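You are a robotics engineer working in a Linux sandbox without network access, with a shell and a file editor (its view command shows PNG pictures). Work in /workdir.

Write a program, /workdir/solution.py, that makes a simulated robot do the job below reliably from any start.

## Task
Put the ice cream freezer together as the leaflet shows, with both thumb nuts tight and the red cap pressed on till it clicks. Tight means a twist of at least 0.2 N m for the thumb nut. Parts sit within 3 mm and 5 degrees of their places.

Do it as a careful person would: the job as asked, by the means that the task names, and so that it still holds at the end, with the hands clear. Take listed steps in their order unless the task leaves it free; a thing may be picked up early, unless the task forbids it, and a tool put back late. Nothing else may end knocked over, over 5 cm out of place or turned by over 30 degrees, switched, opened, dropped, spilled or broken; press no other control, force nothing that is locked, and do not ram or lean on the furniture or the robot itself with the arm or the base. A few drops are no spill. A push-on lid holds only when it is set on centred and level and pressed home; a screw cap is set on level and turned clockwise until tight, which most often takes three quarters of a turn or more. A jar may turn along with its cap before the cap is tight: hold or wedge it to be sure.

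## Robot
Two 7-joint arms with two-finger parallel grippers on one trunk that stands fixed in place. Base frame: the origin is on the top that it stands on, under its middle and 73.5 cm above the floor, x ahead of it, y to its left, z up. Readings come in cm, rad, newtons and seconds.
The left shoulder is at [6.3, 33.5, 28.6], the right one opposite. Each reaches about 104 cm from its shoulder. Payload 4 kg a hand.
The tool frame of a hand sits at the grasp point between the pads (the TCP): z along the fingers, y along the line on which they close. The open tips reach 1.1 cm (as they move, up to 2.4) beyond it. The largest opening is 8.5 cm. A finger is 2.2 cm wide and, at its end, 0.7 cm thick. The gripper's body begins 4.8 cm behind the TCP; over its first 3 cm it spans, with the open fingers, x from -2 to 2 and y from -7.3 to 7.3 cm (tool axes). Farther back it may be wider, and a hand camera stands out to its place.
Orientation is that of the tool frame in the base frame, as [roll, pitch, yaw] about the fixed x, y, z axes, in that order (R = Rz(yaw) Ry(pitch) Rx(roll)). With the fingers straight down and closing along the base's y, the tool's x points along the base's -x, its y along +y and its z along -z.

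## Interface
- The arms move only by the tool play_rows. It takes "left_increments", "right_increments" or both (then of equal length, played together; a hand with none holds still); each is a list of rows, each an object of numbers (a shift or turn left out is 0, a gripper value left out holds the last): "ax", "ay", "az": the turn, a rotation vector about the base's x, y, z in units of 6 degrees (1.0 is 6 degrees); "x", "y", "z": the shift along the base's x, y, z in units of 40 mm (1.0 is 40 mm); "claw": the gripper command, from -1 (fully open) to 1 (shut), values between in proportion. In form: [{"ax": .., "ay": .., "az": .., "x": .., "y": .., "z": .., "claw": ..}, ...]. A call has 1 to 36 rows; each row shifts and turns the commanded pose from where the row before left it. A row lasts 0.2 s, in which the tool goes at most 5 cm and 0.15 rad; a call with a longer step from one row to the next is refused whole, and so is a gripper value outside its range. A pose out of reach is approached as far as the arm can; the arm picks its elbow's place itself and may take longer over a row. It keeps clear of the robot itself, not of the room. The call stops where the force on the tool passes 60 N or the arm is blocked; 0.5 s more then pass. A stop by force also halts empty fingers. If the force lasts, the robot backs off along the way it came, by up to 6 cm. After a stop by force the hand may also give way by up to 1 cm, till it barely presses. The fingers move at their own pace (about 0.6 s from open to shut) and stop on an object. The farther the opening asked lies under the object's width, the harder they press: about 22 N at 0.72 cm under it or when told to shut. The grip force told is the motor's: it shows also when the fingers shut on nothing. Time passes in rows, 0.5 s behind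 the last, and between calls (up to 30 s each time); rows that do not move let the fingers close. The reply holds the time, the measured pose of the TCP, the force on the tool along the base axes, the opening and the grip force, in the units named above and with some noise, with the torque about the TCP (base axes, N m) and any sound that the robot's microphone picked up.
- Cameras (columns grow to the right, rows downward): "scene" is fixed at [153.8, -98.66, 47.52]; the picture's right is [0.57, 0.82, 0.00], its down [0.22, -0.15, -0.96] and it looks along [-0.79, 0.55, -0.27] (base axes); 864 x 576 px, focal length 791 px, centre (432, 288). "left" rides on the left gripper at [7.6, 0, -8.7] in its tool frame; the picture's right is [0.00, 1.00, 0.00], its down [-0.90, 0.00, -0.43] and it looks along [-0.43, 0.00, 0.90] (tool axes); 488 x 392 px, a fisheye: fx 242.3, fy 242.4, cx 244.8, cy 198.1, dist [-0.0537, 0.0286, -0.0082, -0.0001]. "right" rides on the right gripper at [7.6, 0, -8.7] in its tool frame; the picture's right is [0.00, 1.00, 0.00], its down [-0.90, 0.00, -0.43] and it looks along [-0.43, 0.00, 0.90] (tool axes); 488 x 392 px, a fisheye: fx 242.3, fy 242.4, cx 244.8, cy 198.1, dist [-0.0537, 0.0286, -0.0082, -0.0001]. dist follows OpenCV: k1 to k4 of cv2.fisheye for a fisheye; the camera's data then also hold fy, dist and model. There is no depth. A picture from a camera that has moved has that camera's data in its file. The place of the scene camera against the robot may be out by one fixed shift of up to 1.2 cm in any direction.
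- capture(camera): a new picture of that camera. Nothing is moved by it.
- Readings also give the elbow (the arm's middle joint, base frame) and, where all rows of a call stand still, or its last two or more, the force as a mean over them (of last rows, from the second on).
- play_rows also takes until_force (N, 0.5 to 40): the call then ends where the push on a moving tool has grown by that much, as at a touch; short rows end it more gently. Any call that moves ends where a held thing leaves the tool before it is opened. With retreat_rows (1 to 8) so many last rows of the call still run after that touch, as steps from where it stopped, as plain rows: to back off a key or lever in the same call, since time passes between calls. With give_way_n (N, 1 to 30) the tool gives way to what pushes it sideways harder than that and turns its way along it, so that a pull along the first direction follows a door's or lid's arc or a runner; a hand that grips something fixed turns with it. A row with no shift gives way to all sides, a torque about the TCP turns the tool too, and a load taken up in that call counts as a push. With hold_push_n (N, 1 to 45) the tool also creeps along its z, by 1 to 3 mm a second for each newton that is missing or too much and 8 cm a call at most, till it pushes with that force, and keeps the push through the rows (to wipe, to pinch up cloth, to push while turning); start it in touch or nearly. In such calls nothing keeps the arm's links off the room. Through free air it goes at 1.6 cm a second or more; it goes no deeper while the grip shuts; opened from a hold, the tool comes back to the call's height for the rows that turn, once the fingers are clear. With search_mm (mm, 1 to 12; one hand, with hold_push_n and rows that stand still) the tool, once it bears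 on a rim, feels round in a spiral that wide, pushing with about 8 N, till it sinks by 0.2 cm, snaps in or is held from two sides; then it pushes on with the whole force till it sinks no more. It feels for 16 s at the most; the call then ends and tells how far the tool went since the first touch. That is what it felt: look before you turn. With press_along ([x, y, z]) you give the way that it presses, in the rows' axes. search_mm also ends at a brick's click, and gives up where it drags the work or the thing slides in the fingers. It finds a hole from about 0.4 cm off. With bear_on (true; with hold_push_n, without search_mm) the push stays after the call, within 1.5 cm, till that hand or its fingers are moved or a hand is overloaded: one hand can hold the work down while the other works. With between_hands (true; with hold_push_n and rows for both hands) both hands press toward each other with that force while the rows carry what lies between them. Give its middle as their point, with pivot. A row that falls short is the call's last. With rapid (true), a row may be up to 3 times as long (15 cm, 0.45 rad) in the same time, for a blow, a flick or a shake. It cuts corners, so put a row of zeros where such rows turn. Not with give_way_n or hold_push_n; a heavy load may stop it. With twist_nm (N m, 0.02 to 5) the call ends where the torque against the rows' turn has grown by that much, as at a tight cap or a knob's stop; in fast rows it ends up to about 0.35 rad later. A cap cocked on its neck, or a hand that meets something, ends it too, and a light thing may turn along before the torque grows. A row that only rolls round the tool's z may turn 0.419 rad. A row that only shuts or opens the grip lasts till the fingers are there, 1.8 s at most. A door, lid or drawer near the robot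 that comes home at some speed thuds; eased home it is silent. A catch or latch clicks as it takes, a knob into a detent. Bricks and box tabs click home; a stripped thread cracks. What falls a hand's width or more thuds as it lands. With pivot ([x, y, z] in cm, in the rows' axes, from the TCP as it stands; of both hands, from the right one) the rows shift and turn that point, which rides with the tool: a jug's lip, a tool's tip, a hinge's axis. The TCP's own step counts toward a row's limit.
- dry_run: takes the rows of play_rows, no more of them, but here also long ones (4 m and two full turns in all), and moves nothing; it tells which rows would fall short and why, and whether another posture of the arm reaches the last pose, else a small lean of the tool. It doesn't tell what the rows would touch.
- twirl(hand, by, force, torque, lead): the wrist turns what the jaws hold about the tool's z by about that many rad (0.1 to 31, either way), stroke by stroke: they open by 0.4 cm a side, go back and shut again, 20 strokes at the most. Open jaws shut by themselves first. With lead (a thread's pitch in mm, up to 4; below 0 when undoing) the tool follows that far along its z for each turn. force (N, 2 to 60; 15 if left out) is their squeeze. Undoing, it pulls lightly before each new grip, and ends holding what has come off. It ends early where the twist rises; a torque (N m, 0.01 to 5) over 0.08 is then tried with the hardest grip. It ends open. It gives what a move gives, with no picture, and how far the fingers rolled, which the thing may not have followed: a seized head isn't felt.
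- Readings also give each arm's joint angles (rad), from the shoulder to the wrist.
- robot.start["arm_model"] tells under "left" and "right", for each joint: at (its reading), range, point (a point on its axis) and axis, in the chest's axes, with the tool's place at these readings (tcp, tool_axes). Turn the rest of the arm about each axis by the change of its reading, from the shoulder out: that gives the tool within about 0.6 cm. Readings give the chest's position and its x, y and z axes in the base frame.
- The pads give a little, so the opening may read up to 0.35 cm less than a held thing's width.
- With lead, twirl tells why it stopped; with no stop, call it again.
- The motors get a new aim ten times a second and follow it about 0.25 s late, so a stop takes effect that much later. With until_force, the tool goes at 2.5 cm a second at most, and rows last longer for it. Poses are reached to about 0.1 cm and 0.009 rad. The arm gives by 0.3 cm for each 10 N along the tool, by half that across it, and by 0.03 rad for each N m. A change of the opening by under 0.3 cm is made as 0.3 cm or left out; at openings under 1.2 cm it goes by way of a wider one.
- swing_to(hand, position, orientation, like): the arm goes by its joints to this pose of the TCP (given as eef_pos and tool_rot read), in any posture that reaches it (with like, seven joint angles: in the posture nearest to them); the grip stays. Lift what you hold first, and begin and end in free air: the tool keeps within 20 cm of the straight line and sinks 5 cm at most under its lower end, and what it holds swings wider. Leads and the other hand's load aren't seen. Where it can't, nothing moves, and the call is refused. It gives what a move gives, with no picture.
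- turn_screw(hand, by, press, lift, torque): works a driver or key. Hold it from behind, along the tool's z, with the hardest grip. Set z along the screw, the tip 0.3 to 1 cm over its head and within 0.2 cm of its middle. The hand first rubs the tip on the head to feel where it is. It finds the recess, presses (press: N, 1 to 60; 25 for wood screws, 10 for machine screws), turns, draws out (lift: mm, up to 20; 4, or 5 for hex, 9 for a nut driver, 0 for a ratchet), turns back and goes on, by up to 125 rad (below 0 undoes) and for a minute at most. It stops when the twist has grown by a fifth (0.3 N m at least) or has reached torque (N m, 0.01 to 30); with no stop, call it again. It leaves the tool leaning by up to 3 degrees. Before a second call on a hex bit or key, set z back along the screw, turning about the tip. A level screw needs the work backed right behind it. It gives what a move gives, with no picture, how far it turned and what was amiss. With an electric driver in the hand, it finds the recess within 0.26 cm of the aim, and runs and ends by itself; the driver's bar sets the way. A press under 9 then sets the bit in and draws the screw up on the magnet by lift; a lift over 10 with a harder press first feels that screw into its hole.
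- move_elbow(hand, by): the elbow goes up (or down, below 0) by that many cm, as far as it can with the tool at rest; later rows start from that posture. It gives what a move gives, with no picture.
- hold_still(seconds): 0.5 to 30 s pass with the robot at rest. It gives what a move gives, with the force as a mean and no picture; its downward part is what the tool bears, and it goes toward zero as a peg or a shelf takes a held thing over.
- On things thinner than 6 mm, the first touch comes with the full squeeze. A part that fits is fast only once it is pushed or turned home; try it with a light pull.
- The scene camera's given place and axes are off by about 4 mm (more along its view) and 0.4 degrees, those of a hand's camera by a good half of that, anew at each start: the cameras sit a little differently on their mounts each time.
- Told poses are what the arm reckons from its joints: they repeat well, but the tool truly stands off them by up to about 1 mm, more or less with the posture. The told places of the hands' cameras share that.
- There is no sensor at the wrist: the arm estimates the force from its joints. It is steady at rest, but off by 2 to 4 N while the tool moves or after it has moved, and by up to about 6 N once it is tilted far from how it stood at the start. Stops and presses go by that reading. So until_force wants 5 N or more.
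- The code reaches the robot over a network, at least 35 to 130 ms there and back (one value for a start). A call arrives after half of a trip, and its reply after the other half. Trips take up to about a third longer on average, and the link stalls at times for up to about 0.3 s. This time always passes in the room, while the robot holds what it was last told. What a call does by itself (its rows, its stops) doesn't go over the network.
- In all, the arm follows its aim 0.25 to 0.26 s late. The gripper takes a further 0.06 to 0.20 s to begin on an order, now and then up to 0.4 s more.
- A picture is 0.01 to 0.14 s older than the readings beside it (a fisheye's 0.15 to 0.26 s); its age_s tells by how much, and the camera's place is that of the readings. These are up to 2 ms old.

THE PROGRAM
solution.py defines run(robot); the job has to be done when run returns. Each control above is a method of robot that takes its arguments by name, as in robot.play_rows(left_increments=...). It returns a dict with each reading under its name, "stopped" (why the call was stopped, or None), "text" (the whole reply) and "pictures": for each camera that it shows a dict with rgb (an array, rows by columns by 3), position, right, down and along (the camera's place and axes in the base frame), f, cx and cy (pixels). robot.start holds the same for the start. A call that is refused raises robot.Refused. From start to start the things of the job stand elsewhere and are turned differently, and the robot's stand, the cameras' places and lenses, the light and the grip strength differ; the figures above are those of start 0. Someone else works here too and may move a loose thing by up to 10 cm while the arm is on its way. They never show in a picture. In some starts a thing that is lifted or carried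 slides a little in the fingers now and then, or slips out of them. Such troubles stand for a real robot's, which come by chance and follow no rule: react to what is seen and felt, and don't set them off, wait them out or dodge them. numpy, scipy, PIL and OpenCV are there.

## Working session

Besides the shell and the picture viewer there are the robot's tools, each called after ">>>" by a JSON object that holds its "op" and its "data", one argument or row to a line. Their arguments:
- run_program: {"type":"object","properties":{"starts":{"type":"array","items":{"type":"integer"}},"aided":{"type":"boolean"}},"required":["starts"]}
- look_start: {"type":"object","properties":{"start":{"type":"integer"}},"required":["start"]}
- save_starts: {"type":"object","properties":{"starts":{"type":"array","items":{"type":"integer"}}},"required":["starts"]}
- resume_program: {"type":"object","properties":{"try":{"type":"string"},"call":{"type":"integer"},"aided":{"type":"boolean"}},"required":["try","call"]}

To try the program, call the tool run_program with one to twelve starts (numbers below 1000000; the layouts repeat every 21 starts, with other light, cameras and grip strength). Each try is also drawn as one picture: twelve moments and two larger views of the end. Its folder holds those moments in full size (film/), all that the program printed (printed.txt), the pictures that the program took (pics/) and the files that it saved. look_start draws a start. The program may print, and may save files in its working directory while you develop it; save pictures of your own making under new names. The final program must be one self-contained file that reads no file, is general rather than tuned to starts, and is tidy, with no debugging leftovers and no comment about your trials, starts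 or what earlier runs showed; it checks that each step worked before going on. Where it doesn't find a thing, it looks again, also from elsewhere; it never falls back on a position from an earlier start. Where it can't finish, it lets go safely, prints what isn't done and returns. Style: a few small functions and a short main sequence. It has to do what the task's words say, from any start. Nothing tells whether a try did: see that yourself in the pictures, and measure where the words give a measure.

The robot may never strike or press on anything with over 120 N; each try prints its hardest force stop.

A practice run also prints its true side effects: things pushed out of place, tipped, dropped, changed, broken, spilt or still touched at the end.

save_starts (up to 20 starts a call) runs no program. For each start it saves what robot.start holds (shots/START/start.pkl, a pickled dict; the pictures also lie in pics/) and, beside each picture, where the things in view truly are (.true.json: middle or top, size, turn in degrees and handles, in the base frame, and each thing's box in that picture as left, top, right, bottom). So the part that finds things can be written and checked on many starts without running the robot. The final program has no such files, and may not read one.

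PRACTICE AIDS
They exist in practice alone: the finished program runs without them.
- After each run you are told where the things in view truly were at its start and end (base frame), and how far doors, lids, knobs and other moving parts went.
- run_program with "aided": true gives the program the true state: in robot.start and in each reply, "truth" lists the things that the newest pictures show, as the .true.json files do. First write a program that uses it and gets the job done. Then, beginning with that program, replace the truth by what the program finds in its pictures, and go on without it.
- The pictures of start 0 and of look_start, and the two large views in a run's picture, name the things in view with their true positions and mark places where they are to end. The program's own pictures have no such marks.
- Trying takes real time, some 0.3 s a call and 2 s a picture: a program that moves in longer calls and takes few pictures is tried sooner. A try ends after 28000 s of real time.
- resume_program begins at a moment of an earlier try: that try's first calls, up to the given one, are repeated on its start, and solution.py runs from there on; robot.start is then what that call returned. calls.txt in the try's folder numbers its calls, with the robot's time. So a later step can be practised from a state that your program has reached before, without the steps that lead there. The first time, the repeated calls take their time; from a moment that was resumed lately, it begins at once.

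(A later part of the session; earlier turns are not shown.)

>>> {"op": "run_program", "data": {
  "starts": [1,2,3,4,5,6,9,13,14,15,17,18],
  "aided": true
}}

```text
start 1: the program ran to its end; ended at 827 s after 363 calls; force stops 0; side effects: none; picture: runs/031_start1/film.png
truly, at the start (base frame, cm): pine freezer tub middle [48.1, -16.5, 10.0], turned 0.0 degrees; cream can middle [29.5, -10.2, 7.3], turned 97.0 degrees; dasher middle [-3.3, -15.8, 2.0], turned 100.0 degrees; can lid middle [19.2, -31.0, 2.4], turned 0.0 degrees; top bridge middle [71.9, -23.9, 2.3], turned 0.0 degrees; freezer crank middle [71.5, -31.8, 4.1], turned -54.0 degrees; thumb nut middle [44.0, -33.1, 2.0], turned 119.0 degrees; thumb nut middle [50.6, -34.7, 2.0], turned 66.0 degrees; crank cap middle [57.4, -28.9, 2.1], turned 67.0 degrees; leaflet middle [69.3, 13.1, 13.3], turned -4.0 degrees; blue pastry board middle [48.1, -20.5, 0.6], turned 0.0 degrees
truly, at the end (base frame, cm): pine freezer tub middle [48.1, -16.5, 10.0], turned 0.0 degrees; cream can middle [47.9, -16.5, 8.7], turned 51.0 degrees; dasher middle [-3.3, -15.8, 2.0], turned 100.0 degrees; can lid middle [19.2, -31.0, 2.4], turned 0.0 degrees; top bridge middle [71.9, -23.9, 2.3], turned 0.0 degrees; freezer crank middle [71.5, -31.8, 4.1], turned -54.0 degrees; thumb nut middle [44.0, -33.1, 2.0], turned 119.0 degrees; thumb nut middle [50.6, -34.7, 2.0], turned 66.0 degrees; crank cap middle [57.4, -28.9, 2.1], turned 67.0 degrees; mill crank middle [33.0, 45.9, 39.7], turned to 0.0 degrees (shut 0.0, open 360.0); hand coffee mill middle [33.0, 52.0, 26.5], turned -90.0 degrees; mortar middle [61.0, 49.0, 20.3], turned 90.0 degrees; blue pastry board middle [48.1, -20.5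, 0.6], turned 0.0 degrees
truly, parts that move: mill crank turns from 0 (shut) to 360 (open) degrees: 0 at the start, 0 to 0 on the way, 0 at the end; grounds drawer slides from 0 (shut) to 80 (open) mm: -0 at the start, -0 to -0 on the way, -0 at the end
dasher: there is no way to grip it; trying again
dasher: there is no way to grip it; trying again
dasher: there is no way to grip it; trying again
dasher: there is no way to grip it; trying again
dasher: there is no way to grip it; trying again
dasher: there is no way to grip it; trying again
dasher: there is no way to grip it; trying again
dasher: there is no way to grip it; trying again
dasher: there is no way to grip it; trying again
dasher: there is no way to grip it; trying again
Stopped, as all tries with the dasher went wrong. Not fitted: dasher, lid, bridge, first thumb nut, second thumb nut, crank, red cap.

start 2: the program ran to its end; ended at 1794 s after 692 calls; force stops 0; side effects: none; picture: runs/031_start2/film.png
truly, at the start (base frame, cm): pine freezer tub middle [50.0, -15.7, 10.0], turned 0.0 degrees; cream can middle [30.3, -15.9, 7.3], turned -87.0 degrees; dasher middle [0.2, -13.7, 2.0], turned 98.0 degrees; can lid middle [54.1, -34.3, 2.4], turned -43.0 degrees; top bridge middle [73.8, -23.2, 2.3], turned 0.0 degrees; freezer crank middle [73.0, -14.1, 4.1], turned -81.0 degrees; thumb nut middle [87.2, -27.7, 1.0], turned -2.0 degrees; thumb nut middle [39.0, -35.6, 2.0], turned -13.0 degrees; crank cap middle [34.8, -30.0, 2.1], turned 54.0 degrees; blue pastry board middle [50.0, -19.7, 0.6], turned 0.0 degrees; leaflet middle [79.4, 13.0, 13.3], turned 7.0 degrees
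truly, at the end (base frame, cm): pine freezer tub middle [49.7, -15.7, 10.0], turned -1.0 degrees; cream can middle [49.6, -15.7, 8.7], turned -129.0 degrees; can lid middle [49.6, -15.7, 15.2], turned -10.0 degrees; top bridge middle [49.7, -15.7, 17.5], turned -1.0 degrees; freezer crank middle [46.5, -15.6, 21.3], turned 179.0 degrees; thumb nut middle [39.8, -15.5, 18.1], turned -133.0 degrees; thumb nut middle [59.6, -15.9, 18.1], turned 5.0 degrees; crank cap middle [49.7, -15.7, 21.2], turned 80.0 degrees; mill crank middle [43.0, 45.9, 39.7], turned to 0.0 degrees (shut 0.0, open 360.0); blue pastry board middle [50.0, -19.7, 0.6], turned 0.0 degrees; hand coffee mill middle [43.0, 52.0, 26.5], turned -90.0 degrees
truly, parts that move: mill crank turns from 0 (shut) to 360 (open) degrees: 0 at the start, 0 to 0 on the way, 0 at the end; grounds drawer slides from 0 (shut) to 80 (open) mm: -0 at the start, -0 to -0 on the way, -0 at the end
first thumb nut: the fingers did not close on it as they should; trying again
The freezer is put together.

start 3: the program ran to its end; ended at 806 s after 358 calls; force stops 0; side effects: none; picture: runs/031_start3/film.png
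truly, at the start (base frame, cm): pine freezer tub middle [48.6, -24.1, 10.0], turned 83.0 degrees; cream can middle [32.2, -10.1, 7.3], turned -3.0 degrees; dasher middle [1.5, -22.3, 2.0], turned -93.0 degrees; can lid middle [22.0, -31.3, 2.4], turned 0.0 degrees; top bridge middle [74.8, -18.5, 2.3], turned -143.0 degrees; freezer crank middle [64.9, -34.3, 4.1], turned -132.0 degrees; thumb nut middle [81.5, -38.6, 1.1], turned -46.0 degrees; thumb nut middle [90.3, -33.1, 0.8], turned -143.0 degrees; crank cap middle [32.6, -27.4, 2.1], turned -179.0 degrees; leaflet middle [78.0, 14.4, 13.3], turned -8.0 degrees; blue pastry board middle [51.0, -21.0, 0.6], turned 0.0 degrees
truly, at the end (base frame, cm): pine freezer tub middle [48.6, -24.1, 10.0], turned 83.0 degrees; cream can middle [48.5, -24.1, 8.7], turned -58.0 degrees; dasher middle [1.5, -22.3, 2.0], turned -93.0 degrees; can lid middle [22.0, -31.3, 2.4], turned 0.0 degrees; top bridge middle [74.8, -18.5, 2.3], turned -143.0 degrees; freezer crank middle [64.9, -34.3, 4.1], turned -132.0 degrees; thumb nut middle [81.5, -38.6, 1.1], turned -46.0 degrees; thumb nut middle [90.3, -33.1, 0.8], turned -143.0 degrees; crank cap middle [32.6, -27.4, 2.1], turned -179.0 degrees; mill crank middle [43.0, 45.9, 39.7], turned to 0.0 degrees (shut 0.0, open 360.0); hand coffee mill middle [43.0, 52.0, 26.5], turned -90.0 degrees; grounds drawer middle [40.7, 52.0, 19.8], slid to -0.0 (shut 0.0, open 8.0)
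truly, parts that move: mill crank turns from 0 (shut) to 360 (open) degrees: 0 at the start, 0 to 0 on the way, 0 at the end; grounds drawer slides from 0 (shut) to 80 (open) mm: -0 at the start, -0 to -0 on the way, -0 at the end
dasher: there is no way to grip it; trying again
dasher: there is no way to grip it; trying again
dasher: there is no way to grip it; trying again
dasher: there is no way to grip it; trying again
dasher: there is no way to grip it; trying again
dasher: there is no way to grip it; trying again
dasher: there is no way to grip it; trying again
dasher: there is no way to grip it; trying again
dasher: there is no way to grip it; trying again
dasher: there is no way to grip it; trying again
Stopped, as all tries with the dasher went wrong. Not fitted: dasher, lid, bridge, first thumb nut, second thumb nut, crank, red cap.

start 4: the program ran to its end; ended at 1493 s after 570 calls; force stops 0; side effects: none; picture: runs/031_start4/film.png
truly, at the start (base frame, cm): pine freezer tub middle [52.9, -14.6, 10.0], turned 1.0 degrees; cream can middle [49.5, -29.1, 7.3], turned -88.0 degrees; dasher middle [27.7, -17.2, 10.3], turned -52.0 degrees; can lid middle [20.2, -33.3, 2.2], turned -142.0 degrees; top bridge middle [76.8, -21.8, 2.3], turned 1.0 degrees; freezer crank middle [91.7, -31.2, 1.8], turned 54.0 degrees; thumb nut middle [74.0, -36.4, 1.3], turned 87.0 degrees; thumb nut middle [57.9, -34.1, 2.0], turned -108.0 degrees; crank cap middle [37.8, -25.5, 2.1], turned -174.0 degrees; blue pastry board middle [52.9, -18.6, 0.6], turned 1.0 degrees; leaflet middle [74.3, 16.3, 13.3], turned 7.0 degrees
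truly, at the end (base frame, cm): pine freezer tub middle [52.8, -14.6, 10.0], turned -2.0 degrees; cream can middle [52.9, -14.6, 8.7], turned -78.0 degrees; dasher middle [52.9, -14.5, 12.1], turned -3.0 degrees; can lid middle [53.0, -14.5, 15.2], turned -144.0 degrees; top bridge middle [52.9, -14.6, 17.5], turned -2.0 degrees; freezer crank middle [91.8, -31.1, 1.8], turned 54.0 degrees; thumb nut middle [42.9, -14.2, 18.1], turned 84.0 degrees; thumb nut middle [62.7, -15.0, 18.1], turned -113.0 degrees; crank cap middle [37.8, -25.5, 2.1], turned -174.0 degrees; mill crank middle [43.0, 45.9, 39.7], turned to 0.0 degrees (shut 0.0, open 360.0); hand coffee mill middle [43.0, 52.0, 26.5], turned -90.0 degrees; blue pastry board middle [53.0, -18.6, 0.6], turned 1.0 degrees
truly, parts that move: mill crank turns from 0 (shut) to 360 (open) degrees: 0 at the start, 0 to 0 on the way, 0 at the end; grounds drawer slides from 0 (shut) to 80 (open) mm: -0 at the start, -0 to -0 on the way, -0 at the end
crank: there is no way to grip it; trying again
crank: there is no way to grip it; trying again
crank: there is no way to grip it; trying again
crank: there is no way to grip it; trying again
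crank: there is no way to grip it; trying again
crank: there is no way to grip it; trying again
crank: there is no way to grip it; trying again
crank: there is no way to grip it; trying again
crank: there is no way to grip it; trying again
crank: there is no way to grip it; trying again
Stopped, as all tries with the crank went wrong. Not fitted: crank, red cap.

start 5: the program ran to its end; ended at 1295 s after 541 calls; force stops 0; side effects: none; picture: runs/031_start5/film.png
truly, at the start (base frame, cm): pine freezer tub middle [64.0, -11.6, 10.0], turned 4.0 degrees; cream can middle [38.9, -20.6, 7.3], turned 153.0 degrees; dasher middle [26.8, -8.1, 10.3], turned 150.0 degrees; can lid middle [16.4, -23.5, 2.4], turned 180.0 degrees; top bridge middle [73.3, -25.4, 2.3], turned -2.0 degrees; freezer crank middle [81.7, -36.3, 4.1], turned -92.0 degrees; thumb nut middle [62.5, -39.5, 1.3], turned -111.0 degrees; thumb nut middle [56.9, -33.5, 2.0], turned 164.0 degrees; crank cap middle [41.9, -29.1, 2.1], turned -20.0 degrees; leaflet middle [66.5, 15.5, 13.3], turned -16.0 degrees; blue pastry board middle [49.6, -21.0, 0.6], turned -2.0 degrees; mill crank middle [43.0, 45.9, 39.7], turned to 0.0 degrees (shut 0.0, open 360.0)
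truly, at the end (base frame, cm): pine freezer tub middle [63.9, -12.6, 10.0], turned -1.0 degrees; cream can middle [64.0, -12.7, 8.7], turned 85.0 degrees; dasher middle [64.0, -12.7, 12.1], turned -1.0 degrees; can lid middle [64.1, -12.7, 15.2], turned 90.0 degrees; top bridge middle [64.0, -12.6, 17.5], turned -1.0 degrees; freezer crank middle [81.7, -36.3, 4.1], turned -92.0 degrees; thumb nut middle [73.8, -12.7, 18.9], turned 42.0 degrees; thumb nut middle [54.0, -12.5, 18.1], turned 174.0 degrees; crank cap middle [41.9, -29.1, 2.1], turned -20.0 degrees; mill crank middle [43.0, 45.9, 39.7], turned to 0.0 degrees (shut 0.0, open 360.0); blue pastry board middle [49.6, -21.0, 0.6], turned -2.0 degrees; hand coffee mill middle [43.0, 52.0, 26.5], turned -90.0 degrees; grounds drawer middle [40.8, 52.0, 19.8], slid to -0.0 (shut 0.0, open 8.0); leaflet middle [66.5, 15.5, 13.3], turned -16.0 degrees
truly, parts that move: mill crank turns from 0 (shut) to 360 (open) degrees: 0 at the start, 0 to 0 on the way, 0 at the end; grounds drawer slides from 0 (shut) to 80 (open) mm: -0 at the start, -0 to -0 on the way, -0 at the end
second thumb nut: the second thumb nut cannot be reached; trying again
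second thumb nut: the second thumb nut cannot be reached; trying again
second thumb nut: the second thumb nut cannot be reached; trying again
second thumb nut: the second thumb nut cannot be reached; trying again
second thumb nut: the second thumb nut cannot be reached; trying again
second thumb nut: the second thumb nut cannot be reached; trying again
second thumb nut: the second thumb nut cannot be reached; trying again
second thumb nut: the second thumb nut cannot be reached; trying again
second thumb nut: the second thumb nut cannot be reached; trying again
second thumb nut: the second thumb nut cannot be reached; trying again
Stopped, as all tries with the second thumb nut went wrong. Not fitted: second thumb nut, crank, red cap.

start 6: the program ran to its end; ended at 2360 s after 957 calls; force stops 0; side effects: none; picture: runs/031_start6/film.png
truly, at the start (base frame, cm): pine freezer tub middle [50.4, -16.6, 10.0], turned -2.0 degrees; cream can middle [31.3, -19.4, 7.3], turned -2.0 degrees; dasher middle [29.7, -6.3, 10.3], turned 171.0 degrees; can lid middle [10.7, -16.0, 1.8], turned -120.0 degrees; top bridge middle [75.5, -24.9, 2.3], turned 161.0 degrees; freezer crank middle [90.4, -35.5, 1.3], turned -79.0 degrees; thumb nut middle [65.8, -36.9, 2.0], turned 51.0 degrees; thumb nut middle [51.2, -38.2, 1.2], turned 130.0 degrees; crank cap middle [45.5, -31.0, 2.1], turned 74.0 degrees; leaflet middle [75.0, 12.9, 13.3], turned 1.0 degrees; blue pastry board middle [50.3, -20.6, 0.6], turned -2.0 degrees
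truly, at the end (base frame, cm): pine freezer tub middle [50.5, -16.6, 10.0], turned -3.0 degrees; cream can middle [50.4, -16.6, 8.7], turned -44.0 degrees; dasher middle [50.6, -16.5, 12.1], turned 178.0 degrees; can lid middle [50.5, -16.6, 15.2], turned 55.0 degrees; top bridge middle [50.6, -16.6, 17.5], turned 177.0 degrees; freezer crank middle [53.8, -16.6, 21.3], turned -2.0 degrees; thumb nut middle [60.4, -17.2, 18.1], turned 39.0 degrees; thumb nut middle [40.6, -16.0, 18.1], turned -119.0 degrees; crank cap middle [50.6, -16.5, 21.2], turned 103.0 degrees; mill crank middle [43.0, 45.9, 39.7], turned to 0.0 degrees (shut 0.0, open 360.0); blue pastry board middle [50.3, -20.6, 0.6], turned -2.0 degrees; hand coffee mill middle [43.0, 52.0, 26.5], turned -90.0 degrees; grounds drawer middle [40.8, 52.0, 19.8], slid to -0.0 (shut 0.0, open 8.0)
truly, parts that move: mill crank turns from 0 (shut) to 360 (open) degrees: 0 at the start, 0 to 0 on the way, 0 at the end; grounds drawer slides from 0 (shut) to 80 (open) mm: -0 at the start, -0 to -0 on the way, -0 at the end
dasher: it would not go into its place; trying again
lid: it slipped out of the fingers; trying again
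bridge: the fingers did not close on it as they should; trying again
bridge: there is no free way for the arm; trying again
bridge: there is no place to set it down; trying again
bridge: there is no place to set it down; trying again
bridge: there is no place to set it down; trying again
bridge: there is no place to set it down; trying again
bridge: there is no place to set it down; trying again
bridge: there is no place to set it down; trying again
bridge: there is no place to set it down; trying again
crank: there is no free way for the arm; trying again
crank: there is no free way for the arm; trying again
The freezer is put together.

start 9: the program ran to its end; ended at 1406 s after 549 calls; force stops 0; side effects: none; picture: runs/031_start9/film.png
truly, at the start (base frame, cm): pine freezer tub middle [51.2, -17.1, 10.0], turned 0.0 degrees; cream can middle [32.2, -20.7, 7.3], turned 0.0 degrees; dasher middle [29.6, -9.6, 10.3], turned -29.0 degrees; can lid middle [30.9, -32.6, 2.4], turned 75.0 degrees; top bridge middle [76.8, -19.6, 2.3], turned 170.0 degrees; freezer crank middle [77.9, -31.7, 4.1], turned -134.0 degrees; thumb nut middle [48.4, -36.9, 2.0], turned 162.0 degrees; thumb nut middle [63.3, -34.7, 2.0], turned 159.0 degrees; crank cap middle [40.1, -28.6, 2.1], turned -119.0 degrees; leaflet middle [75.1, 11.9, 13.3], turned 1.0 degrees; blue pastry board middle [51.2, -21.1, 0.6], turned 0.0 degrees
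truly, at the end (base frame, cm): pine freezer tub middle [51.0, -17.2, 10.0], turned -1.0 degrees; cream can middle [51.0, -17.3, 8.7], turned 29.0 degrees; dasher middle [51.0, -17.3, 12.1], turned -1.0 degrees; can lid middle [51.0, -17.4, 15.2], turned 28.0 degrees; top bridge middle [51.0, -17.3, 17.5], turned 179.0 degrees; freezer crank middle [47.8, -17.3, 21.3], turned 179.0 degrees; thumb nut middle [60.9, -17.3, 18.1], turned 164.0 degrees; thumb nut middle [41.1, -17.1, 18.1], turned -180.0 degrees; crank cap middle [51.0, -17.3, 21.2], turned -109.0 degrees; mill crank middle [43.0, 45.9, 39.7], turned to 0.0 degrees (shut 0.0, open 360.0); blue pastry board middle [51.2, -21.1, 0.6], turned 0.0 degrees; hand coffee mill middle [43.0, 52.0, 26.5], turned -90.0 degrees
truly, parts that move: mill crank turns from 0 (shut) to 360 (open) degrees: 0 at the start, 0 to 0 on the way, 0 at the end; grounds drawer slides from 0 (shut) to 80 (open) mm: -0 at the start, -0 to -0 on the way, -0 at the end
can: it slipped out of the fingers; trying again
The freezer is put together.

start 13: the program ran to its end; ended at 1769 s after 670 calls; force stops 0; side effects: none; picture: runs/031_start13/film.png
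truly, at the start (base frame, cm): pine freezer tub middle [54.5, -23.7, 10.0], turned 177.0 degrees; cream can middle [36.1, -24.7, 7.3], turned -93.0 degrees; dasher middle [29.9, -7.7, 10.3], turned -63.0 degrees; can lid middle [22.8, -34.1, 2.4], turned -83.0 degrees; top bridge middle [75.5, -15.6, 2.3], turned -66.0 degrees; freezer crank middle [85.7, -32.9, 4.1], turned 88.0 degrees; thumb nut middle [71.8, -36.9, 2.0], turned 178.0 degrees; thumb nut middle [49.5, -36.9, 2.0], turned -160.0 degrees; crank cap middle [38.5, -10.1, 2.1], turned 153.0 degrees; leaflet middle [70.7, 14.0, 13.3], turned 20.0 degrees; blue pastry board middle [52.6, -20.6, 0.6], turned 0.0 degrees; mill crank middle [43.0, 45.9, 39.7], turned to 0.0 degrees (shut 0.0, open 360.0)
truly, at the end (base frame, cm): pine freezer tub middle [54.4, -23.7, 10.0], turned 176.0 degrees; cream can middle [54.5, -23.8, 8.7], turned -111.0 degrees; dasher middle [54.5, -23.8, 12.1], turned 177.0 degrees; can lid middle [54.5, -23.8, 15.2], turned -147.0 degrees; top bridge middle [54.5, -23.8, 17.5], turned -4.0 degrees; freezer crank middle [51.2, -23.7, 21.3], turned 177.0 degrees; thumb nut middle [64.3, -24.3, 18.1], turned 164.0 degrees; thumb nut middle [44.5, -23.0, 18.1], turned -140.0 degrees; crank cap middle [54.5, -23.9, 21.3], turned 124.0 degrees; mill crank middle [43.0, 45.9, 39.7], turned to 0.0 degrees (shut 0.0, open 360.0); blue pastry board middle [52.6, -20.6, 0.6], turned 0.0 degrees; hand coffee mill middle [43.0, 52.0, 26.5], turned -90.0 degrees
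truly, parts that move: mill crank turns from 0 (shut) to 360 (open) degrees: 0 at the start, 0 to 0 on the way, 0 at the end; grounds drawer slides from 0 (shut) to 80 (open) mm: -0 at the start, -0 to -0 on the way, -0 at the end
second thumb nut: it slipped out of the fingers; trying again
second thumb nut: the fingers did not close on it as they should; trying again
crank: it slipped out of the fingers; trying again
The freezer is put together.

start 14: the program ran to its end; ended at 1420 s after 555 calls; force stops 0; side effects: none; picture: runs/031_start14/film.png
truly, at the start (base frame, cm): pine freezer tub middle [56.8, -14.7, 10.0], turned 0.0 degrees; cream can middle [38.9, -19.1, 7.3], turned -94.0 degrees; dasher middle [39.4, -34.4, 10.3], turned -115.0 degrees; can lid middle [26.1, -14.8, 2.4], turned -4.0 degrees; top bridge middle [83.7, -15.7, 2.3], turned 48.0 degrees; freezer crank middle [76.8, -32.8, 4.1], turned 91.0 degrees; thumb nut middle [69.8, -33.7, 2.0], turned -117.0 degrees; thumb nut middle [61.8, -36.4, 1.1], turned 12.0 degrees; crank cap middle [45.3, -26.9, 2.1], turned -96.0 degrees; blue pastry board middle [56.8, -18.7, 0.6], turned 0.0 degrees; leaflet middle [74.2, 13.8, 13.3], turned 4.0 degrees
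truly, at the end (base frame, cm): pine freezer tub middle [56.6, -14.7, 10.0], turned 0.0 degrees; cream can middle [56.6, -14.8, 8.7], turned -130.0 degrees; dasher middle [56.6, -14.7, 12.1], turned -180.0 degrees; can lid middle [56.6, -14.7, 15.2], turned 13.0 degrees; top bridge middle [56.7, -14.7, 17.5], turned 180.0 degrees; freezer crank middle [53.4, -14.6, 21.3], turned 180.0 degrees; thumb nut middle [46.7, -14.7, 18.1], turned -96.0 degrees; thumb nut middle [66.5, -14.7, 18.1], turned 89.0 degrees; crank cap middle [56.6, -14.7, 21.2], turned -69.0 degrees; mill crank middle [43.0, 45.9, 39.7], turned to 0.0 degrees (shut 0.0, open 360.0); blue pastry board middle [56.8, -18.7, 0.6], turned 0.0 degrees; hand coffee mill middle [43.0, 52.0, 26.5], turned -90.0 degrees; leaflet middle [74.2, 13.8, 13.3], turned 4.0 degrees
truly, parts that move: mill crank turns from 0 (shut) to 360 (open) degrees: 0 at the start, 0 to 0 on the way, 0 at the end; grounds drawer slides from 0 (shut) to 80 (open) mm: -0 at the start, -0 to -0 on the way, -0 at the end
The freezer is put together.

start 15: the program ran to its end; ended at 1863 s after 734 calls; force stops 0; side effects: none; picture: runs/031_start15/film.png
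truly, at the start (base frame, cm): pine freezer tub middle [54.7, -16.1, 10.0], turned 1.0 degrees; cream can middle [36.4, -16.9, 7.3], turned 73.0 degrees; dasher middle [19.2, -14.2, 10.3], turned 105.0 degrees; can lid middle [28.6, -32.6, 2.4], turned -164.0 degrees; top bridge middle [77.2, -16.3, 2.3], turned 67.0 degrees; freezer crank middle [94.9, -28.1, 2.9], turned 145.0 degrees; thumb nut middle [59.7, -34.5, 2.0], turned -24.0 degrees; thumb nut middle [72.2, -33.5, 2.0], turned -123.0 degrees; crank cap middle [52.5, -27.3, 2.1], turned -162.0 degrees; leaflet middle [70.6, 15.4, 13.3], turned -12.0 degrees; blue pastry board middle [54.8, -20.1, 0.6], turned 1.0 degrees
truly, at the end (base frame, cm): pine freezer tub middle [54.4, -16.9, 10.0], turned -5.0 degrees; cream can middle [54.4, -16.8, 8.7], turned 26.0 degrees; dasher middle [54.3, -16.8, 12.1], turned -5.0 degrees; can lid middle [54.3, -16.8, 15.2], turned -73.0 degrees; top bridge middle [54.3, -16.8, 17.5], turned -5.0 degrees; freezer crank middle [51.1, -16.5, 21.3], turned 175.0 degrees; thumb nut middle [44.5, -16.0, 18.1], turned -19.0 degrees; thumb nut middle [64.2, -17.7, 18.1], turned -127.0 degrees; crank cap middle [54.3, -16.8, 21.2], turned -174.0 degrees; mill crank middle [43.0, 45.9, 39.7], turned to 0.0 degrees (shut 0.0, open 360.0); blue pastry board middle [54.8, -20.1, 0.6], turned 1.0 degrees; hand coffee mill middle [43.0, 52.0, 26.5], turned -90.0 degrees
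truly, parts that move: mill crank turns from 0 (shut) to 360 (open) degrees: 0 at the start, 0 to 0 on the way, 0 at the end; grounds drawer slides from 0 (shut) to 80 (open) mm: -0 at the start, -0 to -0 on the way, -0 at the end
red cap: there is no place to set it down; trying again
The freezer is put together.

start 17: the program ran to its end; ended at 1549 s after 577 calls; force stops 0; side effects: none; picture: runs/031_start17/film.png
truly, at the start (base frame, cm): pine freezer tub middle [52.4, -17.0, 10.0], turned -2.0 degrees; cream can middle [33.9, -20.9, 7.3], turned -157.0 degrees; dasher middle [21.3, -14.5, 10.3], turned -115.0 degrees; can lid middle [19.0, -30.6, 2.4], turned -144.0 degrees; top bridge middle [77.6, -20.5, 2.3], turned 148.0 degrees; freezer crank middle [91.5, -33.9, 1.8], turned -61.0 degrees; thumb nut middle [73.2, -39.2, 1.0], turned -141.0 degrees; thumb nut middle [62.2, -38.7, 1.3], turned -55.0 degrees; crank cap middle [42.9, -31.1, 2.1], turned -134.0 degrees; blue pastry board middle [52.3, -21.0, 0.6], turned -2.0 degrees; leaflet middle [71.7, 15.4, 13.3], turned 4.0 degrees; mill crank middle [43.0, 45.9, 39.7], turned to 0.0 degrees (shut 0.0, open 360.0)
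truly, at the end (base frame, cm): pine freezer tub middle [52.0, -17.5, 10.0], turned -7.0 degrees; cream can middle [51.9, -17.5, 8.7], turned 169.0 degrees; dasher middle [51.9, -17.5, 12.1], turned 173.0 degrees; can lid middle [51.8, -17.5, 15.2], turned 149.0 degrees; top bridge middle [51.9, -17.4, 17.5], turned 173.0 degrees; freezer crank middle [91.5, -33.9, 1.8], turned -61.0 degrees; thumb nut middle [61.8, -18.7, 18.1], turned -85.0 degrees; thumb nut middle [42.2, -16.3, 18.1], turned 25.0 degrees; crank cap middle [42.9, -31.1, 2.1], turned -134.0 degrees; mill crank middle [43.0, 45.9, 39.7], turned to 0.0 degrees (shut 0.0, open 360.0); blue pastry board middle [52.3, -21.0, 0.6], turned -2.0 degrees; hand coffee mill middle [43.0, 52.0, 26.5], turned -90.0 degrees; grounds drawer middle [40.7, 52.0, 19.8], slid to -0.0 (shut 0.0, open 8.0)
truly, parts that move: mill crank turns from 0 (shut) to 360 (open) degrees: 0 at the start, 0 to 0 on the way, 0 at the end; grounds drawer slides from 0 (shut) to 80 (open) mm: -0 at the start, -0 to -0 on the way, -0 at the end
crank: there is no way to grip it; trying again
crank: there is no way to grip it; trying again
crank: there is no way to grip it; trying again
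crank: there is no way to grip it; trying again
crank: there is no way to grip it; trying again
crank: there is no way to grip it; trying again
crank: there is no way to grip it; trying again
crank: there is no way to grip it; trying again
crank: there is no way to grip it; trying again
crank: there is no way to grip it; trying again
Stopped, as all tries with the crank went wrong. Not fitted: crank, red cap.

start 18: the program ran to its end; ended at 1594 s after 630 calls; force stops 0; side effects: none; picture: runs/031_start18/film.png
truly, at the start (base frame, cm): pine freezer tub middle [51.7, -16.2, 10.0], turned 0.0 degrees; cream can middle [32.7, -19.8, 7.3], turned 0.0 degrees; dasher middle [19.5, -14.0, 10.3], turned -51.0 degrees; can lid middle [22.8, -30.7, 2.4], turned 0.0 degrees; top bridge middle [75.6, -23.5, 2.3], turned 0.0 degrees; freezer crank middle [91.0, -30.5, 3.5], turned 5.0 degrees; thumb nut middle [84.4, -19.0, 2.0], turned 97.0 degrees; thumb nut middle [59.0, -33.1, 2.0], turned -113.0 degrees; crank cap middle [42.6, -28.9, 2.1], turned -107.0 degrees; blue pastry board middle [51.7, -20.2, 0.6], turned 0.0 degrees; leaflet middle [75.2, 9.6, 13.3], turned 2.0 degrees
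truly, at the end (base frame, cm): pine freezer tub middle [51.3, -16.4, 10.0], turned -2.0 degrees; cream can middle [51.2, -16.5, 8.7], turned -47.0 degrees; dasher middle [51.3, -16.5, 12.1], turned -1.0 degrees; can lid middle [51.2, -16.6, 15.2], turned -73.0 degrees; top bridge middle [51.3, -16.5, 17.5], turned -2.0 degrees; freezer crank middle [48.0, -16.5, 21.3], turned 178.0 degrees; thumb nut middle [41.4, -16.1, 18.1], turned 144.0 degrees; thumb nut middle [61.1, -16.7, 18.1], turned -109.0 degrees; crank cap middle [51.2, -16.5, 21.2], turned -81.0 degrees; mill crank middle [43.0, 45.9, 39.7], turned to 0.0 degrees (shut 0.0, open 360.0); blue pastry board middle [51.7, -20.2, 0.6], turned 0.0 degrees; hand coffee mill middle [43.0, 52.0, 26.5], turned -90.0 degrees; grounds drawer middle [40.7, 52.0, 19.8], slid to -0.0 (shut 0.0, open 8.0); leaflet middle [75.2, 9.6, 13.3], turned 2.0 degrees
truly, parts that move: mill crank turns from 0 (shut) to 360 (open) degrees: 0 at the start, 0 to 0 on the way, 0 at the end; grounds drawer slides from 0 (shut) to 80 (open) mm: -0 at the start, -0 to -0 on the way, -0 at the end
red cap: the fingers did not close on it as they should; trying again
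The freezer is put together.
```

```bash
cd /workdir && python tools/sum.py '031_start2' && python tools/sum.py '031_start6' && python tools/sum.py '031_start15'
```

```text
== 031_start2
79s #48 > fit can
137s #61 choose_grasp ((1152), True) cost 0.0 lean 0 tool tilt 0 q [0.5 0.3 0. 2.2 -0. 0.7 0.5]
      pecks: 2.5
221s #100 is_seated True off seat [-0.06 -0.05 0.11] off tub [-0.06 -0.04]
221s #100 > fit dasher
265s #119 choose_grasp ((1244), False) cost 2.4 lean 90 tool tilt 14 q [2.2 0.6 0. 2.4 0.2 0.4 1.]
289s #129 > set_down
337s #146 choose_grasp ((0), True) cost 0.0 lean 0 tool tilt 0 q [0.9 0.2 0. 2.2 0. 0.7 0.3]
      pecks: 14.1 14.1 14.5 14.0 14.0 14.0 14.1 2.95
457s #203 is_seated True off seat [-0.11 -0.08 -0.04] off tub [-0.25 -0.15]
457s #203 > fit lid
489s #214 choose_grasp ((1512), True) cost 0.0 lean 0 tool tilt 0 q [-0. 0.7 -0. 1.7 0. 0.7 -0.]
      pecks: 17.7 17.7 15.6 14.
568s #260 is_seated True off seat [-0.07 -0.13 0.11] off tub [-0.14 -0.14]
568s #260 > fit bridge
591s #269 choose_grasp ((504), False) cost 3.0 lean 0 tool tilt 1 q [0.1 1.2 0. 0.7 -0. 1.3 -0.7]
622s #283 > set_down
675s #300 choose_grasp ((72), True) cost 0.0 lean 0 tool tilt 0 q [0.8 0.5 0. 2.4 0. 0.2 -0.3]
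      pecks: 18.8 18.3 18.7 18.3 18.3 18.3 18.4 18.3 17.3 17.3 16.3
793s #368 is_seated True off seat [0.09 0. -0.1] off tub [0.07 0.01]
793s #368 > fit first thumb nut
824s #379 choose_grasp ((144), True) cost 0.0 lean 0 tool tilt 0 q [-0.1 0.6 -0. 2.2 0. 0.4 0.1]
851s #388 ! pick the fingers did not close on it as they should
851s #388 > get_clear
890s #410 choose_grasp ((1512), True) cost 0.0 lean 0 tool tilt 0 q [0. 0.6 0. 2. -0. 0.5 0.]
      pecks: 18.1
940s #444 is_seated True off seat [0.02 0.04 0.14] off tub [9.89 0.03]
940s #444 > tighten first thumb nut
959s #456 ~ twirl ['fingers rolled: 14.992', 'strokes: 6'] 
1020s #457 ~ twirl ['fingers rolled: 13.265', 'strokes: 5'] 
1081s #458 ~ twirl ['fingers rolled: 8.762', 'strokes: 5'] the twist at the wrist rose to the torque asked for
1134s #459 ~ twirl ['fingers rolled: 0.401', 'strokes: 1'] 
1140s #460 ~ twirl ['fingers rolled: 0.017', 'strokes: 2'] the twist at the wrist rose to the torque asked for
1166s #470 is_seated True off seat [-0. 0.01 -0.63] off tub [9.86 0.03]
1166s #470 > fit second thumb nut
1189s #479 choose_grasp ((875), False) cost 2.4 lean 45 tool tilt 27 q [-0.1 1.3 -0. 0.5 -0.4 1.1 0.6]
1206s #489 > set_down
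1269s #508 choose_grasp ((1656), True) cost 0.0 lean 0 tool tilt 0 q [0.8 0.5 0. 2.3 0. 0.3 0.]
      pecks: 18.0
1331s #546 is_seated True off seat [0.02 -0.01 -0.01] off tub [-9.93 -0.07]
1331s #546 > tighten second thumb nut
1350s #558 ~ twirl ['fingers rolled: 14.992', 'strokes: 6'] 
1416s #559 ~ twirl ['fingers rolled: 14.137', 'strokes: 6'] 
1480s #560 ~ twirl ['fingers rolled: 8.744', 'strokes: 5'] the twist at the wrist rose to the torque asked for
1533s #561 ~ twirl ['fingers rolled: 0.401', 'strokes: 1'] 
1539s #562 ~ twirl ['fingers rolled: 0.017', 'strokes: 2'] the twist at the wrist rose to the torque asked for
1576s #578 is_seated True off seat [-0.02 0.23 -0.66] off tub [-9.96 0.25]
1576s #578 > fit crank
1594s #589 choose_grasp ((1), True) cost 1.2 lean 0 tool tilt 0 q [0.3 1.2 0. 0.6 -0. 1.3 1.4]
      pecks: 18.6
1662s #624 is_seated True off seat [0.15 -0. -0.04] off tub [0.11 0.04]
1662s #624 > fit red cap
1696s #635 choose_grasp ((1224), True) cost 0.0 lean 0 tool tilt 0 q [0.1 0.5 0. 2.4 -0. 0.3 -0.1]
      pecks: 20.3
1759s #669 is_seated True off seat [-0.07 0.02 0.13] off tub [-0. 0.02]
1779s #683 ~ play_rows ['heard: snap'] stopped in row 20 (right hand): the force on the tool changed by as much as was asked; the commanded pose now 
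1794s #692 is_seated True off seat [-0.04 0.02 -0.16] off tub [0.02 0.03]
1794s #692 > get_clear
1794s #692 end
== 031_start6
   #50 search q 0.45 fit 0.55/21 p0-11 crank [90.6 -35.48 1.15] tilt 84.1 yaw -79.3 | err [0.2 0.02 -0.15] true tilt 84 yaw -79.0
   #50 search q 0.42 fit 0.52/21 p0-11 second thumb nut [51.16 -38.12 1.19] tilt 49.9 yaw 109.9 | err [-0.04 0.08 -0.01] true tilt 45 yaw 130.0
83s #50 > fit can
136s #63 choose_grasp ((1296), True) cost 0.0 lean 0 tool tilt 0 q [0.4 0.3 0. 2.2 0. 0.7 0.7]
      pecks: 2.61
218s #102 is_seated True off seat [0.06 0.13 0.06] off tub [0.05 0.14]
218s #102 > fit dasher
233s #113 choose_grasp ((1080), True) cost 0.0 lean 0 tool tilt 0 q [0.8 0.3 0. 2. -0. 0.8 -0.2]
      pecks: 3.64 3.65 3.64 3.67 3.5 3.53 3.52 3.51 3.51 3.52 3.51 3.5 3.54 3.54 3.54 3.52 3.53 3.51 3.55 3.51 3.51 3.52 3.53 3.53 3.52 3.54 3.54 3.51 3.5 3.53 3.51 3.51 3.52 3.55 3.53 3.49 3.54 3.52 3.51 3.51 3.53 3.52 3.52 3.51 3.51 3.54
588s #278 ! insert it would not go into its place
588s #278 > get_clear
594s #279 > set_down
634s #298 choose_grasp ((1008), True) cost 0.0 lean 0 tool tilt 0 q [0.7 0.2 0. 2.2 -0. 0.7 -0.2]
      pecks: 2.86
718s #337 is_seated True off seat [0.08 0.28 -0.11] off tub [0.04 0.27]
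718s #337 > fit lid
739s #348 choose_grasp ((790), True) cost 1.2 lean 15 tool tilt 15 q [1.4 0.5 0. 2.5 0.2 0.4 -0.4]
768s #362 ~ play_rows [] stopped in row 7 (right hand): the held thing left the tool; the commanded pose is now the measured one
769s #362 ! sight it slipped out of the fingers
769s #362 > get_clear
798s #375 choose_grasp ((934), True) cost 1.2 lean 15 tool tilt 15 q [0.9 0.5 0. 2.4 -0.1 0.5 -0.1]
      pecks: 17.7 17.7 15.6 14.0
874s #421 is_seated True off seat [0.11 0.04 0.14] off tub [-0.04 -0.01]
874s #421 > fit bridge
899s #434 choose_grasp ((72), True) cost 0.0 lean 0 tool tilt 0 q [0.1 1.2 0. 0.6 -0. 1.3 -0.5]
922s #443 ! pick the fingers did not close on it as they should
922s #443 > get_clear
986s #473 choose_grasp ((0), True) cost 0.0 lean 0 tool tilt 0 q [0.2 1.2 0. 0.6 0. 1.3 -0.5]
1012s #485 ! sight there is no free way for the arm
1012s #485 > get_clear
1015s #486 > set_down
1015s #486 ! set_down there is no place to set it down
1015s #486 ! get_clear there is no place to set it down
1015s #486 > get_clear
1030s #487 > set_down
1030s #487 ! set_down there is no place to set it down
1030s #487 ! get_clear there is no place to set it down
1030s #487 > get_clear
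1045s #488 > set_down
1045s #488 ! set_down there is no place to set it down
1045s #488 ! get_clear there is no place to set it down
1045s #488 > get_clear
1058s #489 > set_down
1058s #489 ! set_down there is no place to set it down
1058s #489 ! get_clear there is no place to set it down
1058s #489 > get_clear
1069s #490 > set_down
1069s #490 ! set_down there is no place to set it down
1069s #490 ! get_clear there is no place to set it down
1069s #490 > get_clear
1080s #491 > set_down
1080s #491 ! set_down there is no place to set it down
1080s #491 ! get_clear there is no place to set it down
1080s #491 > get_clear
1091s #492 > set_down
1091s #492 ! set_down there is no place to set it down
1091s #492 ! get_clear there is no place to set it down
1091s #492 > get_clear
1104s #493 > set_down
1144s #508 choose_grasp ((72), True) cost 0.0 lean 0 tool tilt 0 q [0.8 0.5 0. 2.4 -0. 0.2 -0.1]
      pecks: 18.8 18.7 18.6 18.7 18.7 18.7 18.8 16.3
1236s #565 is_seated True off seat [0.06 0.01 -0.08] off tub [0.03 -0.]
1236s #565 > fit first thumb nut
1257s #576 choose_grasp ((1440), True) cost 0.0 lean 0 tool tilt 0 q [-0.1 1. -0. 1.2 0. 1. 0.]
      pecks: 18.2
1309s #612 is_seated True off seat [0.02 0.01 0.1] off tub [9.87 -0.37]
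1309s #612 > tighten first thumb nut
1327s #624 ~ twirl ['fingers rolled: 14.992', 'strokes: 7'] 
1396s #625 ~ twirl ['fingers rolled: 13.265', 'strokes: 5'] 
1455s #626 ~ twirl ['fingers rolled: 9.442', 'strokes: 6'] the twist at the wrist rose to the torque asked for
1516s #627 ~ twirl ['fingers rolled: 0.14', 'strokes: 2'] the twist at the wrist rose to the torque asked for
1539s #635 is_seated True off seat [0.04 0.04 -0.58] off tub [9.88 -0.42]
1539s #635 > fit second thumb nut
1557s #646 choose_grasp ((1009), True) cost 1.2 lean 0 tool tilt 40 q [-0.6 0.9 -0. 1.7 -0.8 1. -0.6]
      pecks: 18.8 18.8 18.8 18.8 18.7 18.8 18.1
1641s #699 is_seated True off seat [0.01 -0.03 0.01] off tub [-9.92 0.38]
1641s #699 > tighten second thumb nut
1658s #711 ~ twirl ['fingers rolled: 14.992', 'strokes: 6'] 
1720s #712 ~ twirl ['fingers rolled: 13.09', 'strokes: 5'] 
1781s #713 ~ twirl ['fingers rolled: 9.442', 'strokes: 6'] the twist at the wrist rose to the torque asked for
1843s #714 ~ twirl ['fingers rolled: 0.14', 'strokes: 2'] the twist at the wrist rose to the torque asked for
1866s #722 is_seated True off seat [-0.08 -0.05 -0.59] off tub [-9.98 0.52]
1866s #722 > fit crank
1887s #733 choose_grasp ((1250), False) cost 5.4 lean 120 tool tilt 36 q [-0.2 1.3 -0. 0.8 -0.5 0.6 0.6]
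1904s #743 > set_down
1923s #751 ! locate there is no free way for the arm
1923s #751 > get_clear
1927s #753 ! locate there is no free way for the arm
1927s #753 > get_clear
1976s #770 choose_grasp ((1247), False) cost 5.4 lean 105 tool tilt 22 q [0.2 1.2 0. 0.8 -0.4 1.1 1.3]
2008s #784 > set_down
2066s #803 choose_grasp ((852), False) cost 3.0 lean 60 tool tilt 24 q [1.5 0.6 0. 2.2 0.8 0.6 -2.4]
2098s #817 > set_down
2162s #842 choose_grasp ((142), True) cost 1.2 lean 15 tool tilt 15 q [0.7 0.6 0. 2.2 -0.2 0.6 -0.2]
      pecks: 18.5
2214s #875 is_seated True off seat [0.04 0.02 -0.01] off tub [0.05 0.06]
2214s #875 > fit red cap
2252s #888 choose_grasp ((576), True) cost 0.0 lean 0 tool tilt 0 q [0.1 0.6 0. 2. -0. 0.5 -0.2]
      pecks: 21.1 21.1 21.1 21.1 21.1 21.3 20.5
2329s #938 is_seated True off seat [-0.06 -0.01 -0.04] off tub [0.07 0.05]
2347s #950 ~ play_rows ['heard: snap'] stopped in row 19 (right hand): the force on the tool changed by as much as was asked; the commanded pose now 
2360s #957 is_seated True off seat [-0.02 -0.03 -0.16] off tub [0.1 0.02]
2360s #957 > get_clear
2360s #957 end
== 031_start15
   #52 search q 0.48 fit 0.70/21 p0-11 first thumb nut [59.57 -34.69 1.81] tilt 4.5 yaw -19.1 | err [-0.13 -0.19 -0.19] true tilt 0 yaw -24.0
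   #52 search q 0.45 fit 0.73/21 p0-11 second thumb nut [72.13 -33.77 1.78] tilt 5.0 yaw 58.6 | err [-0.07 -0.27 -0.22] true tilt 0 yaw -123.0
86s #52 > fit can
   #65 search q 0.46 fit 0.50/76 p12-14 can [36.46 -16.94 7.38] tilt 0.4 yaw 177.8 | err [0.06 -0.04 0.08] true tilt 0 yaw 73.0
140s #65 choose_grasp ((288), True) cost 0.0 lean 0 tool tilt 0 q [0.4 0.4 0. 2. 0. 0.7 0.6]
      pecks: 2.61
222s #102 is_seated True off seat [-0.07 -0.02 0.17] off tub [-0.07 -0.01]
222s #102 > fit dasher
245s #115 choose_grasp ((792), True) cost 0.0 lean 0 tool tilt 0 q [1. 0.1 0. 2.4 -0. 0.7 0.6]
      pecks: 2.95
331s #154 is_seated True off seat [0.03 0.09 -0.14] off tub [-0.1 0.17]
331s #154 > fit lid
382s #169 choose_grasp ((70), True) cost 1.2 lean 15 tool tilt 15 q [0.1 0.5 0. 2.3 0. 0.6 0.]
      pecks: 15.7 14.0
446s #209 is_seated True off seat [0. -0.05 0.14] off tub [-0.11 0.09]
446s #209 > fit bridge
464s #220 choose_grasp ((7), False) cost 1.2 lean 30 tool tilt 30 q [0. 1.1 0. 1. -0.6 0.9 1.5]
493s #232 > set_down
529s #247 choose_grasp ((0), True) cost 0.0 lean 0 tool tilt 2 q [0.7 0.5 0. 2.4 0. 0.2 1.5]
      pecks: 18.9 18.4 18.8 17.4 16.4
609s #295 is_seated True off seat [-0.07 0.03 -0.13] off tub [-0.08 0.04]
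609s #295 > fit first thumb nut
640s #308 choose_grasp ((72), True) cost 0.0 lean 0 tool tilt 0 q [-0. 0.8 -0. 1.5 0. 0.8 -0.]
      pecks: 18.0
700s #344 is_seated True off seat [0.02 0.03 -0.11] off tub [-9.9 -0.15]
700s #344 > tighten first thumb nut
717s #356 ~ twirl ['fingers rolled: 14.992', 'strokes: 6'] 
781s #357 ~ twirl ['fingers rolled: 14.137', 'strokes: 6'] 
844s #358 ~ twirl ['fingers rolled: 8.325', 'strokes: 5'] the twist at the wrist rose to the torque asked for
897s #359 ~ twirl ['fingers rolled: 0.14', 'strokes: 2'] the twist at the wrist rose to the torque asked for
918s #367 is_seated False off seat [0.02 0.47 -0.7] off tub [-9.89 0.3]
918s #367 > tighten first thumb nut
937s #378 ~ twirl ['fingers rolled: 0.0', 'strokes: 2'] the twist at the wrist rose to the torque asked for
949s #379 ~ twirl ['fingers rolled: 0.017', 'strokes: 2'] the twist at the wrist rose to the torque asked for
973s #387 is_seated True off seat [-0. -0.01 -0.77] off tub [-9.91 0.67]
973s #387 > fit second thumb nut
1009s #400 choose_grasp ((1440), True) cost 0.0 lean 0 tool tilt 0 q [-0. 1.1 -0. 0.9 0. 1.1 -0.]
      pecks: 18.2
1061s #436 is_seated True off seat [0.01 -0.06 0.06] off tub [9.86 -0.76]
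1061s #436 > tighten second thumb nut
1079s #448 ~ twirl ['fingers rolled: 14.992', 'strokes: 6'] 
1140s #449 ~ twirl ['fingers rolled: 13.265', 'strokes: 5'] 
1200s #450 ~ twirl ['fingers rolled: 8.779', 'strokes: 5'] the twist at the wrist rose to the torque asked for
1252s #451 ~ twirl ['fingers rolled: 0.401', 'strokes: 1'] 
1258s #452 ~ twirl ['fingers rolled: 0.017', 'strokes: 2'] the twist at the wrist rose to the torque asked for
1280s #460 is_seated True off seat [0.04 -0.04 -0.7] off tub [9.88 -0.85]
1280s #460 > fit crank
1308s #473 choose_grasp ((654), False) cost 3.0 lean 30 tool tilt 30 q [0.1 1.3 0. 0.6 0.1 0.8 -0.3]
1323s #483 > set_down
1383s #504 choose_grasp ((0), True) cost 0.0 lean 0 tool tilt 0 q [0.8 0.5 0. 2.3 -0. 0.3 1.2]
      pecks: 18.7
1446s #540 is_seated True off seat [-0.14 0.11 -0.21] off tub [-0.22 0.25]
1446s #540 > fit red cap
1480s #553 choose_grasp ((1724), False) cost 2.4 lean 30 tool tilt 30 q [-0.2 0.9 -0. 1.5 -0.5 1.1 -0.6]
1512s #565 > set_down
1512s #565 ! set_down there is no place to set it down
1512s #565 > get_clear
1543s #566 > set_down
1625s #591 choose_grasp ((1296), True) cost 0.0 lean 0 tool tilt 0 q [0.4 0.5 0. 2.4 -0. 0.3 -0.]
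   #609 track False fit 0.29/21 p105 crank [50.92 -16.63 21.11] tilt 2.6 yaw 175.5 | err [-0.08 -0.13 -0.19] true tilt 4 yaw 175.0
      pecks: 21.2 21.2 21.2 21.2 21.2 21.2 21.2 21.2 21.2 21.2 21.2 21.2 21.2 21.2 21.2 21.2 21.2 21.2 21.2 21.2 21.2 21.1 21.2 21.2 21.2 21.2 21.2 21.2 21.2 21.2 20.3
1828s #713 is_seated True off seat [0.18 -0.14 -0.11] off tub [-0.11 0.07]
1846s #725 ~ play_rows ['heard: snap'] stopped in row 19 (right hand): the force on the tool changed by as much as was asked; the commanded pose now 
1859s #732 is_seated True off seat [0.25 -0.11 -0.15] off tub [-0.05 0.1]
1859s #732 > get_clear
1863s #734 end
```

```bash
cd /workdir && cat dev/dv.py; for s in 1 3 4 17; do echo == $s; grep -n -B3 -m1 "no way to grip\|get_clear" runs/031_start$s/log.txt | cut -c1-230; done
```

```text
from core import *
from collect import from_truth
import pickle,glob,time
np.set_printoptions(precision=2,suppress=True,linewidth=170)
def load(s):
    D=pickle.load(open(f'/workdir/data/{s}.pkl','rb')); mount=pose(); V=[]
    for p in D['shots']:
        v=View(p,[Thing('hand',gripper_body(round(4*p['opening'])/4),p['tool'])],mount); v.p=p; v.tag=p['tag']; V.append(v)
    return V,D['truth'],mount
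def draw(v,pairs,centre,half,out=300,others=()):
    c=v.project(np.asarray(centre,float)[None])[0]; sc=out/(2*half)
    M=np.array([[sc,0,out/2-sc*c[0]],[0,sc,out/2-sc*c[1]]])
    im=cv2.warpAffine(v.p['rgb'],M,(out,out),flags=cv2.INTER_CUBIC)
    for sh,T in pairs:
        i,w=outline(sh,T,v,others)
        for (x,y),s in zip(v.project(sh.edge[i],T)*sc+M[:,2],w):
            if abs(x)<5000 and abs(y)<5000: cv2.circle(im,(int(round(x)),int(round(y))),1 if sc>7 else 0,(255,0,255) if s==1 else (0,255,255),-1)
    return im
def fitpic(v,sh,T,out=240,others=(),text=''):
    c=apply(T,sh.middle[None])[0]; im=draw(v,[(sh,T)],c,1.25*sh.radius*242/np.linalg.norm(c-v.eye)+3,out,others)
    cv2.putText(im,text,(3,12),0,0.4,(255,255,0),1); return im
def sheet(ims,cols,path='/workdir/tmp/a.png'):
    ims=list(ims)
    while len(ims)%cols: ims.append(np.zeros_like(ims[0]))
    cv2.imwrite(path,np.vstack([np.hstack(ims[i:i+cols]) for i in range(0,len(ims),cols)])[...,::-1])
STARTS=sorted(int(f.split('/')[-1][:-4]) for f in glob.glob('/workdir/data/*.pkl'))
NAMES={'tub':'pine','can':'cream can','dasher':'dasher','lid':'can lid','bridge':'top bridge','crank':'freezer crank','red cap':'crank cap','board':'blue'}
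SHAPE={'tub':TUB,'can':CAN,'dasher':DASHER,'lid':LID,'bridge':BRIDGE,'crank':CRANK,'red cap':CAP,'board':BOARD,'first thumb nut':NUT,'second thumb nut':NUT}
_T={}
def trace(run):
    if run not in _T: _T[run]=pickle.load(open(f'/workdir/runs/{run}/trace.pkl','rb'))
    return _T[run]
def tview(run,i,mount=None):
    e=trace(run)[i]; p=dict(e['pic'],rgb=cv2.imdecode(e['jpg'],1)); riders=[Thing('hand',gripper_body(round(4*e['opening'])/4),e['tool'])]
    if e['held']: riders.append(Thing(e['held'],SHAPE[e['held']],e['tool']@e['in_hand']))
    v=View(p,riders,trace(run)[-1]['mount'] if mount is None else mount); v.p=p; v.e=e; return v
def true_of(e,name,near):
    ts=[t for t in e['truth'] if t['name'].startswith(NAMES.get(name,'thumb'))]
    return min(ts,key=lambda t:np.linalg.norm(np.subtract(near,t['centre']))) if ts else None
== 1
40-[ 226.3  369 #106]  > fit dasher
41-[ 226.3  369 #106]   > locate dasher
42-[ 255.2  387 #121]    search q 0.59 fit 0.62/16 p21-23 dasher [ -3.15 -15.77   2.06] tilt 99.9 yaw 100.1 | err [0.15 0.03 0.06] true tilt 100 yaw 100.0
43:[ 255.2  389 #121]   > get_clear
== 3
40-[ 216.2  354 #104]  > fit dasher
41-[ 216.2  354 #104]   > locate dasher
42-[ 257.2  391 #123]    search q 0.59 fit 0.61/55 p21-23 dasher [  1.66 -22.39   2.04] tilt 100.2 yaw -93.0 | err [ 0.16 -0.09  0.04] true tilt 100 yaw -93.0
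43:[ 257.2  392 #123]   > get_clear
== 4
183-[1289.2 1124 #456]  > fit crank
184-[1289.2 1124 #456]   > locate crank
185-[1317.1 1139 #469]    search q 0.76 fit 0.78/16 p81-83 crank [ 91.86 -31.14   1.82] tilt 89.2 yaw 53.9 | err [ 0.06 -0.04  0.02] true tilt 89 yaw 54.0
186:[1317.1 1139 #469]   > get_clear
== 17
181-[1311.3 1201 #457]  > fit crank
182-[1311.3 1201 #457]   > locate crank
183-[1335.1 1215 #468]    search q 0.68 fit 0.70/16 p78-80 crank [ 91.53 -33.75   1.98] tilt 86.3 yaw -60.2 | err [0.03 0.15 0.18] true tilt 86 yaw -61.0
184:[1335.1 1215 #468]   > get_clear
```

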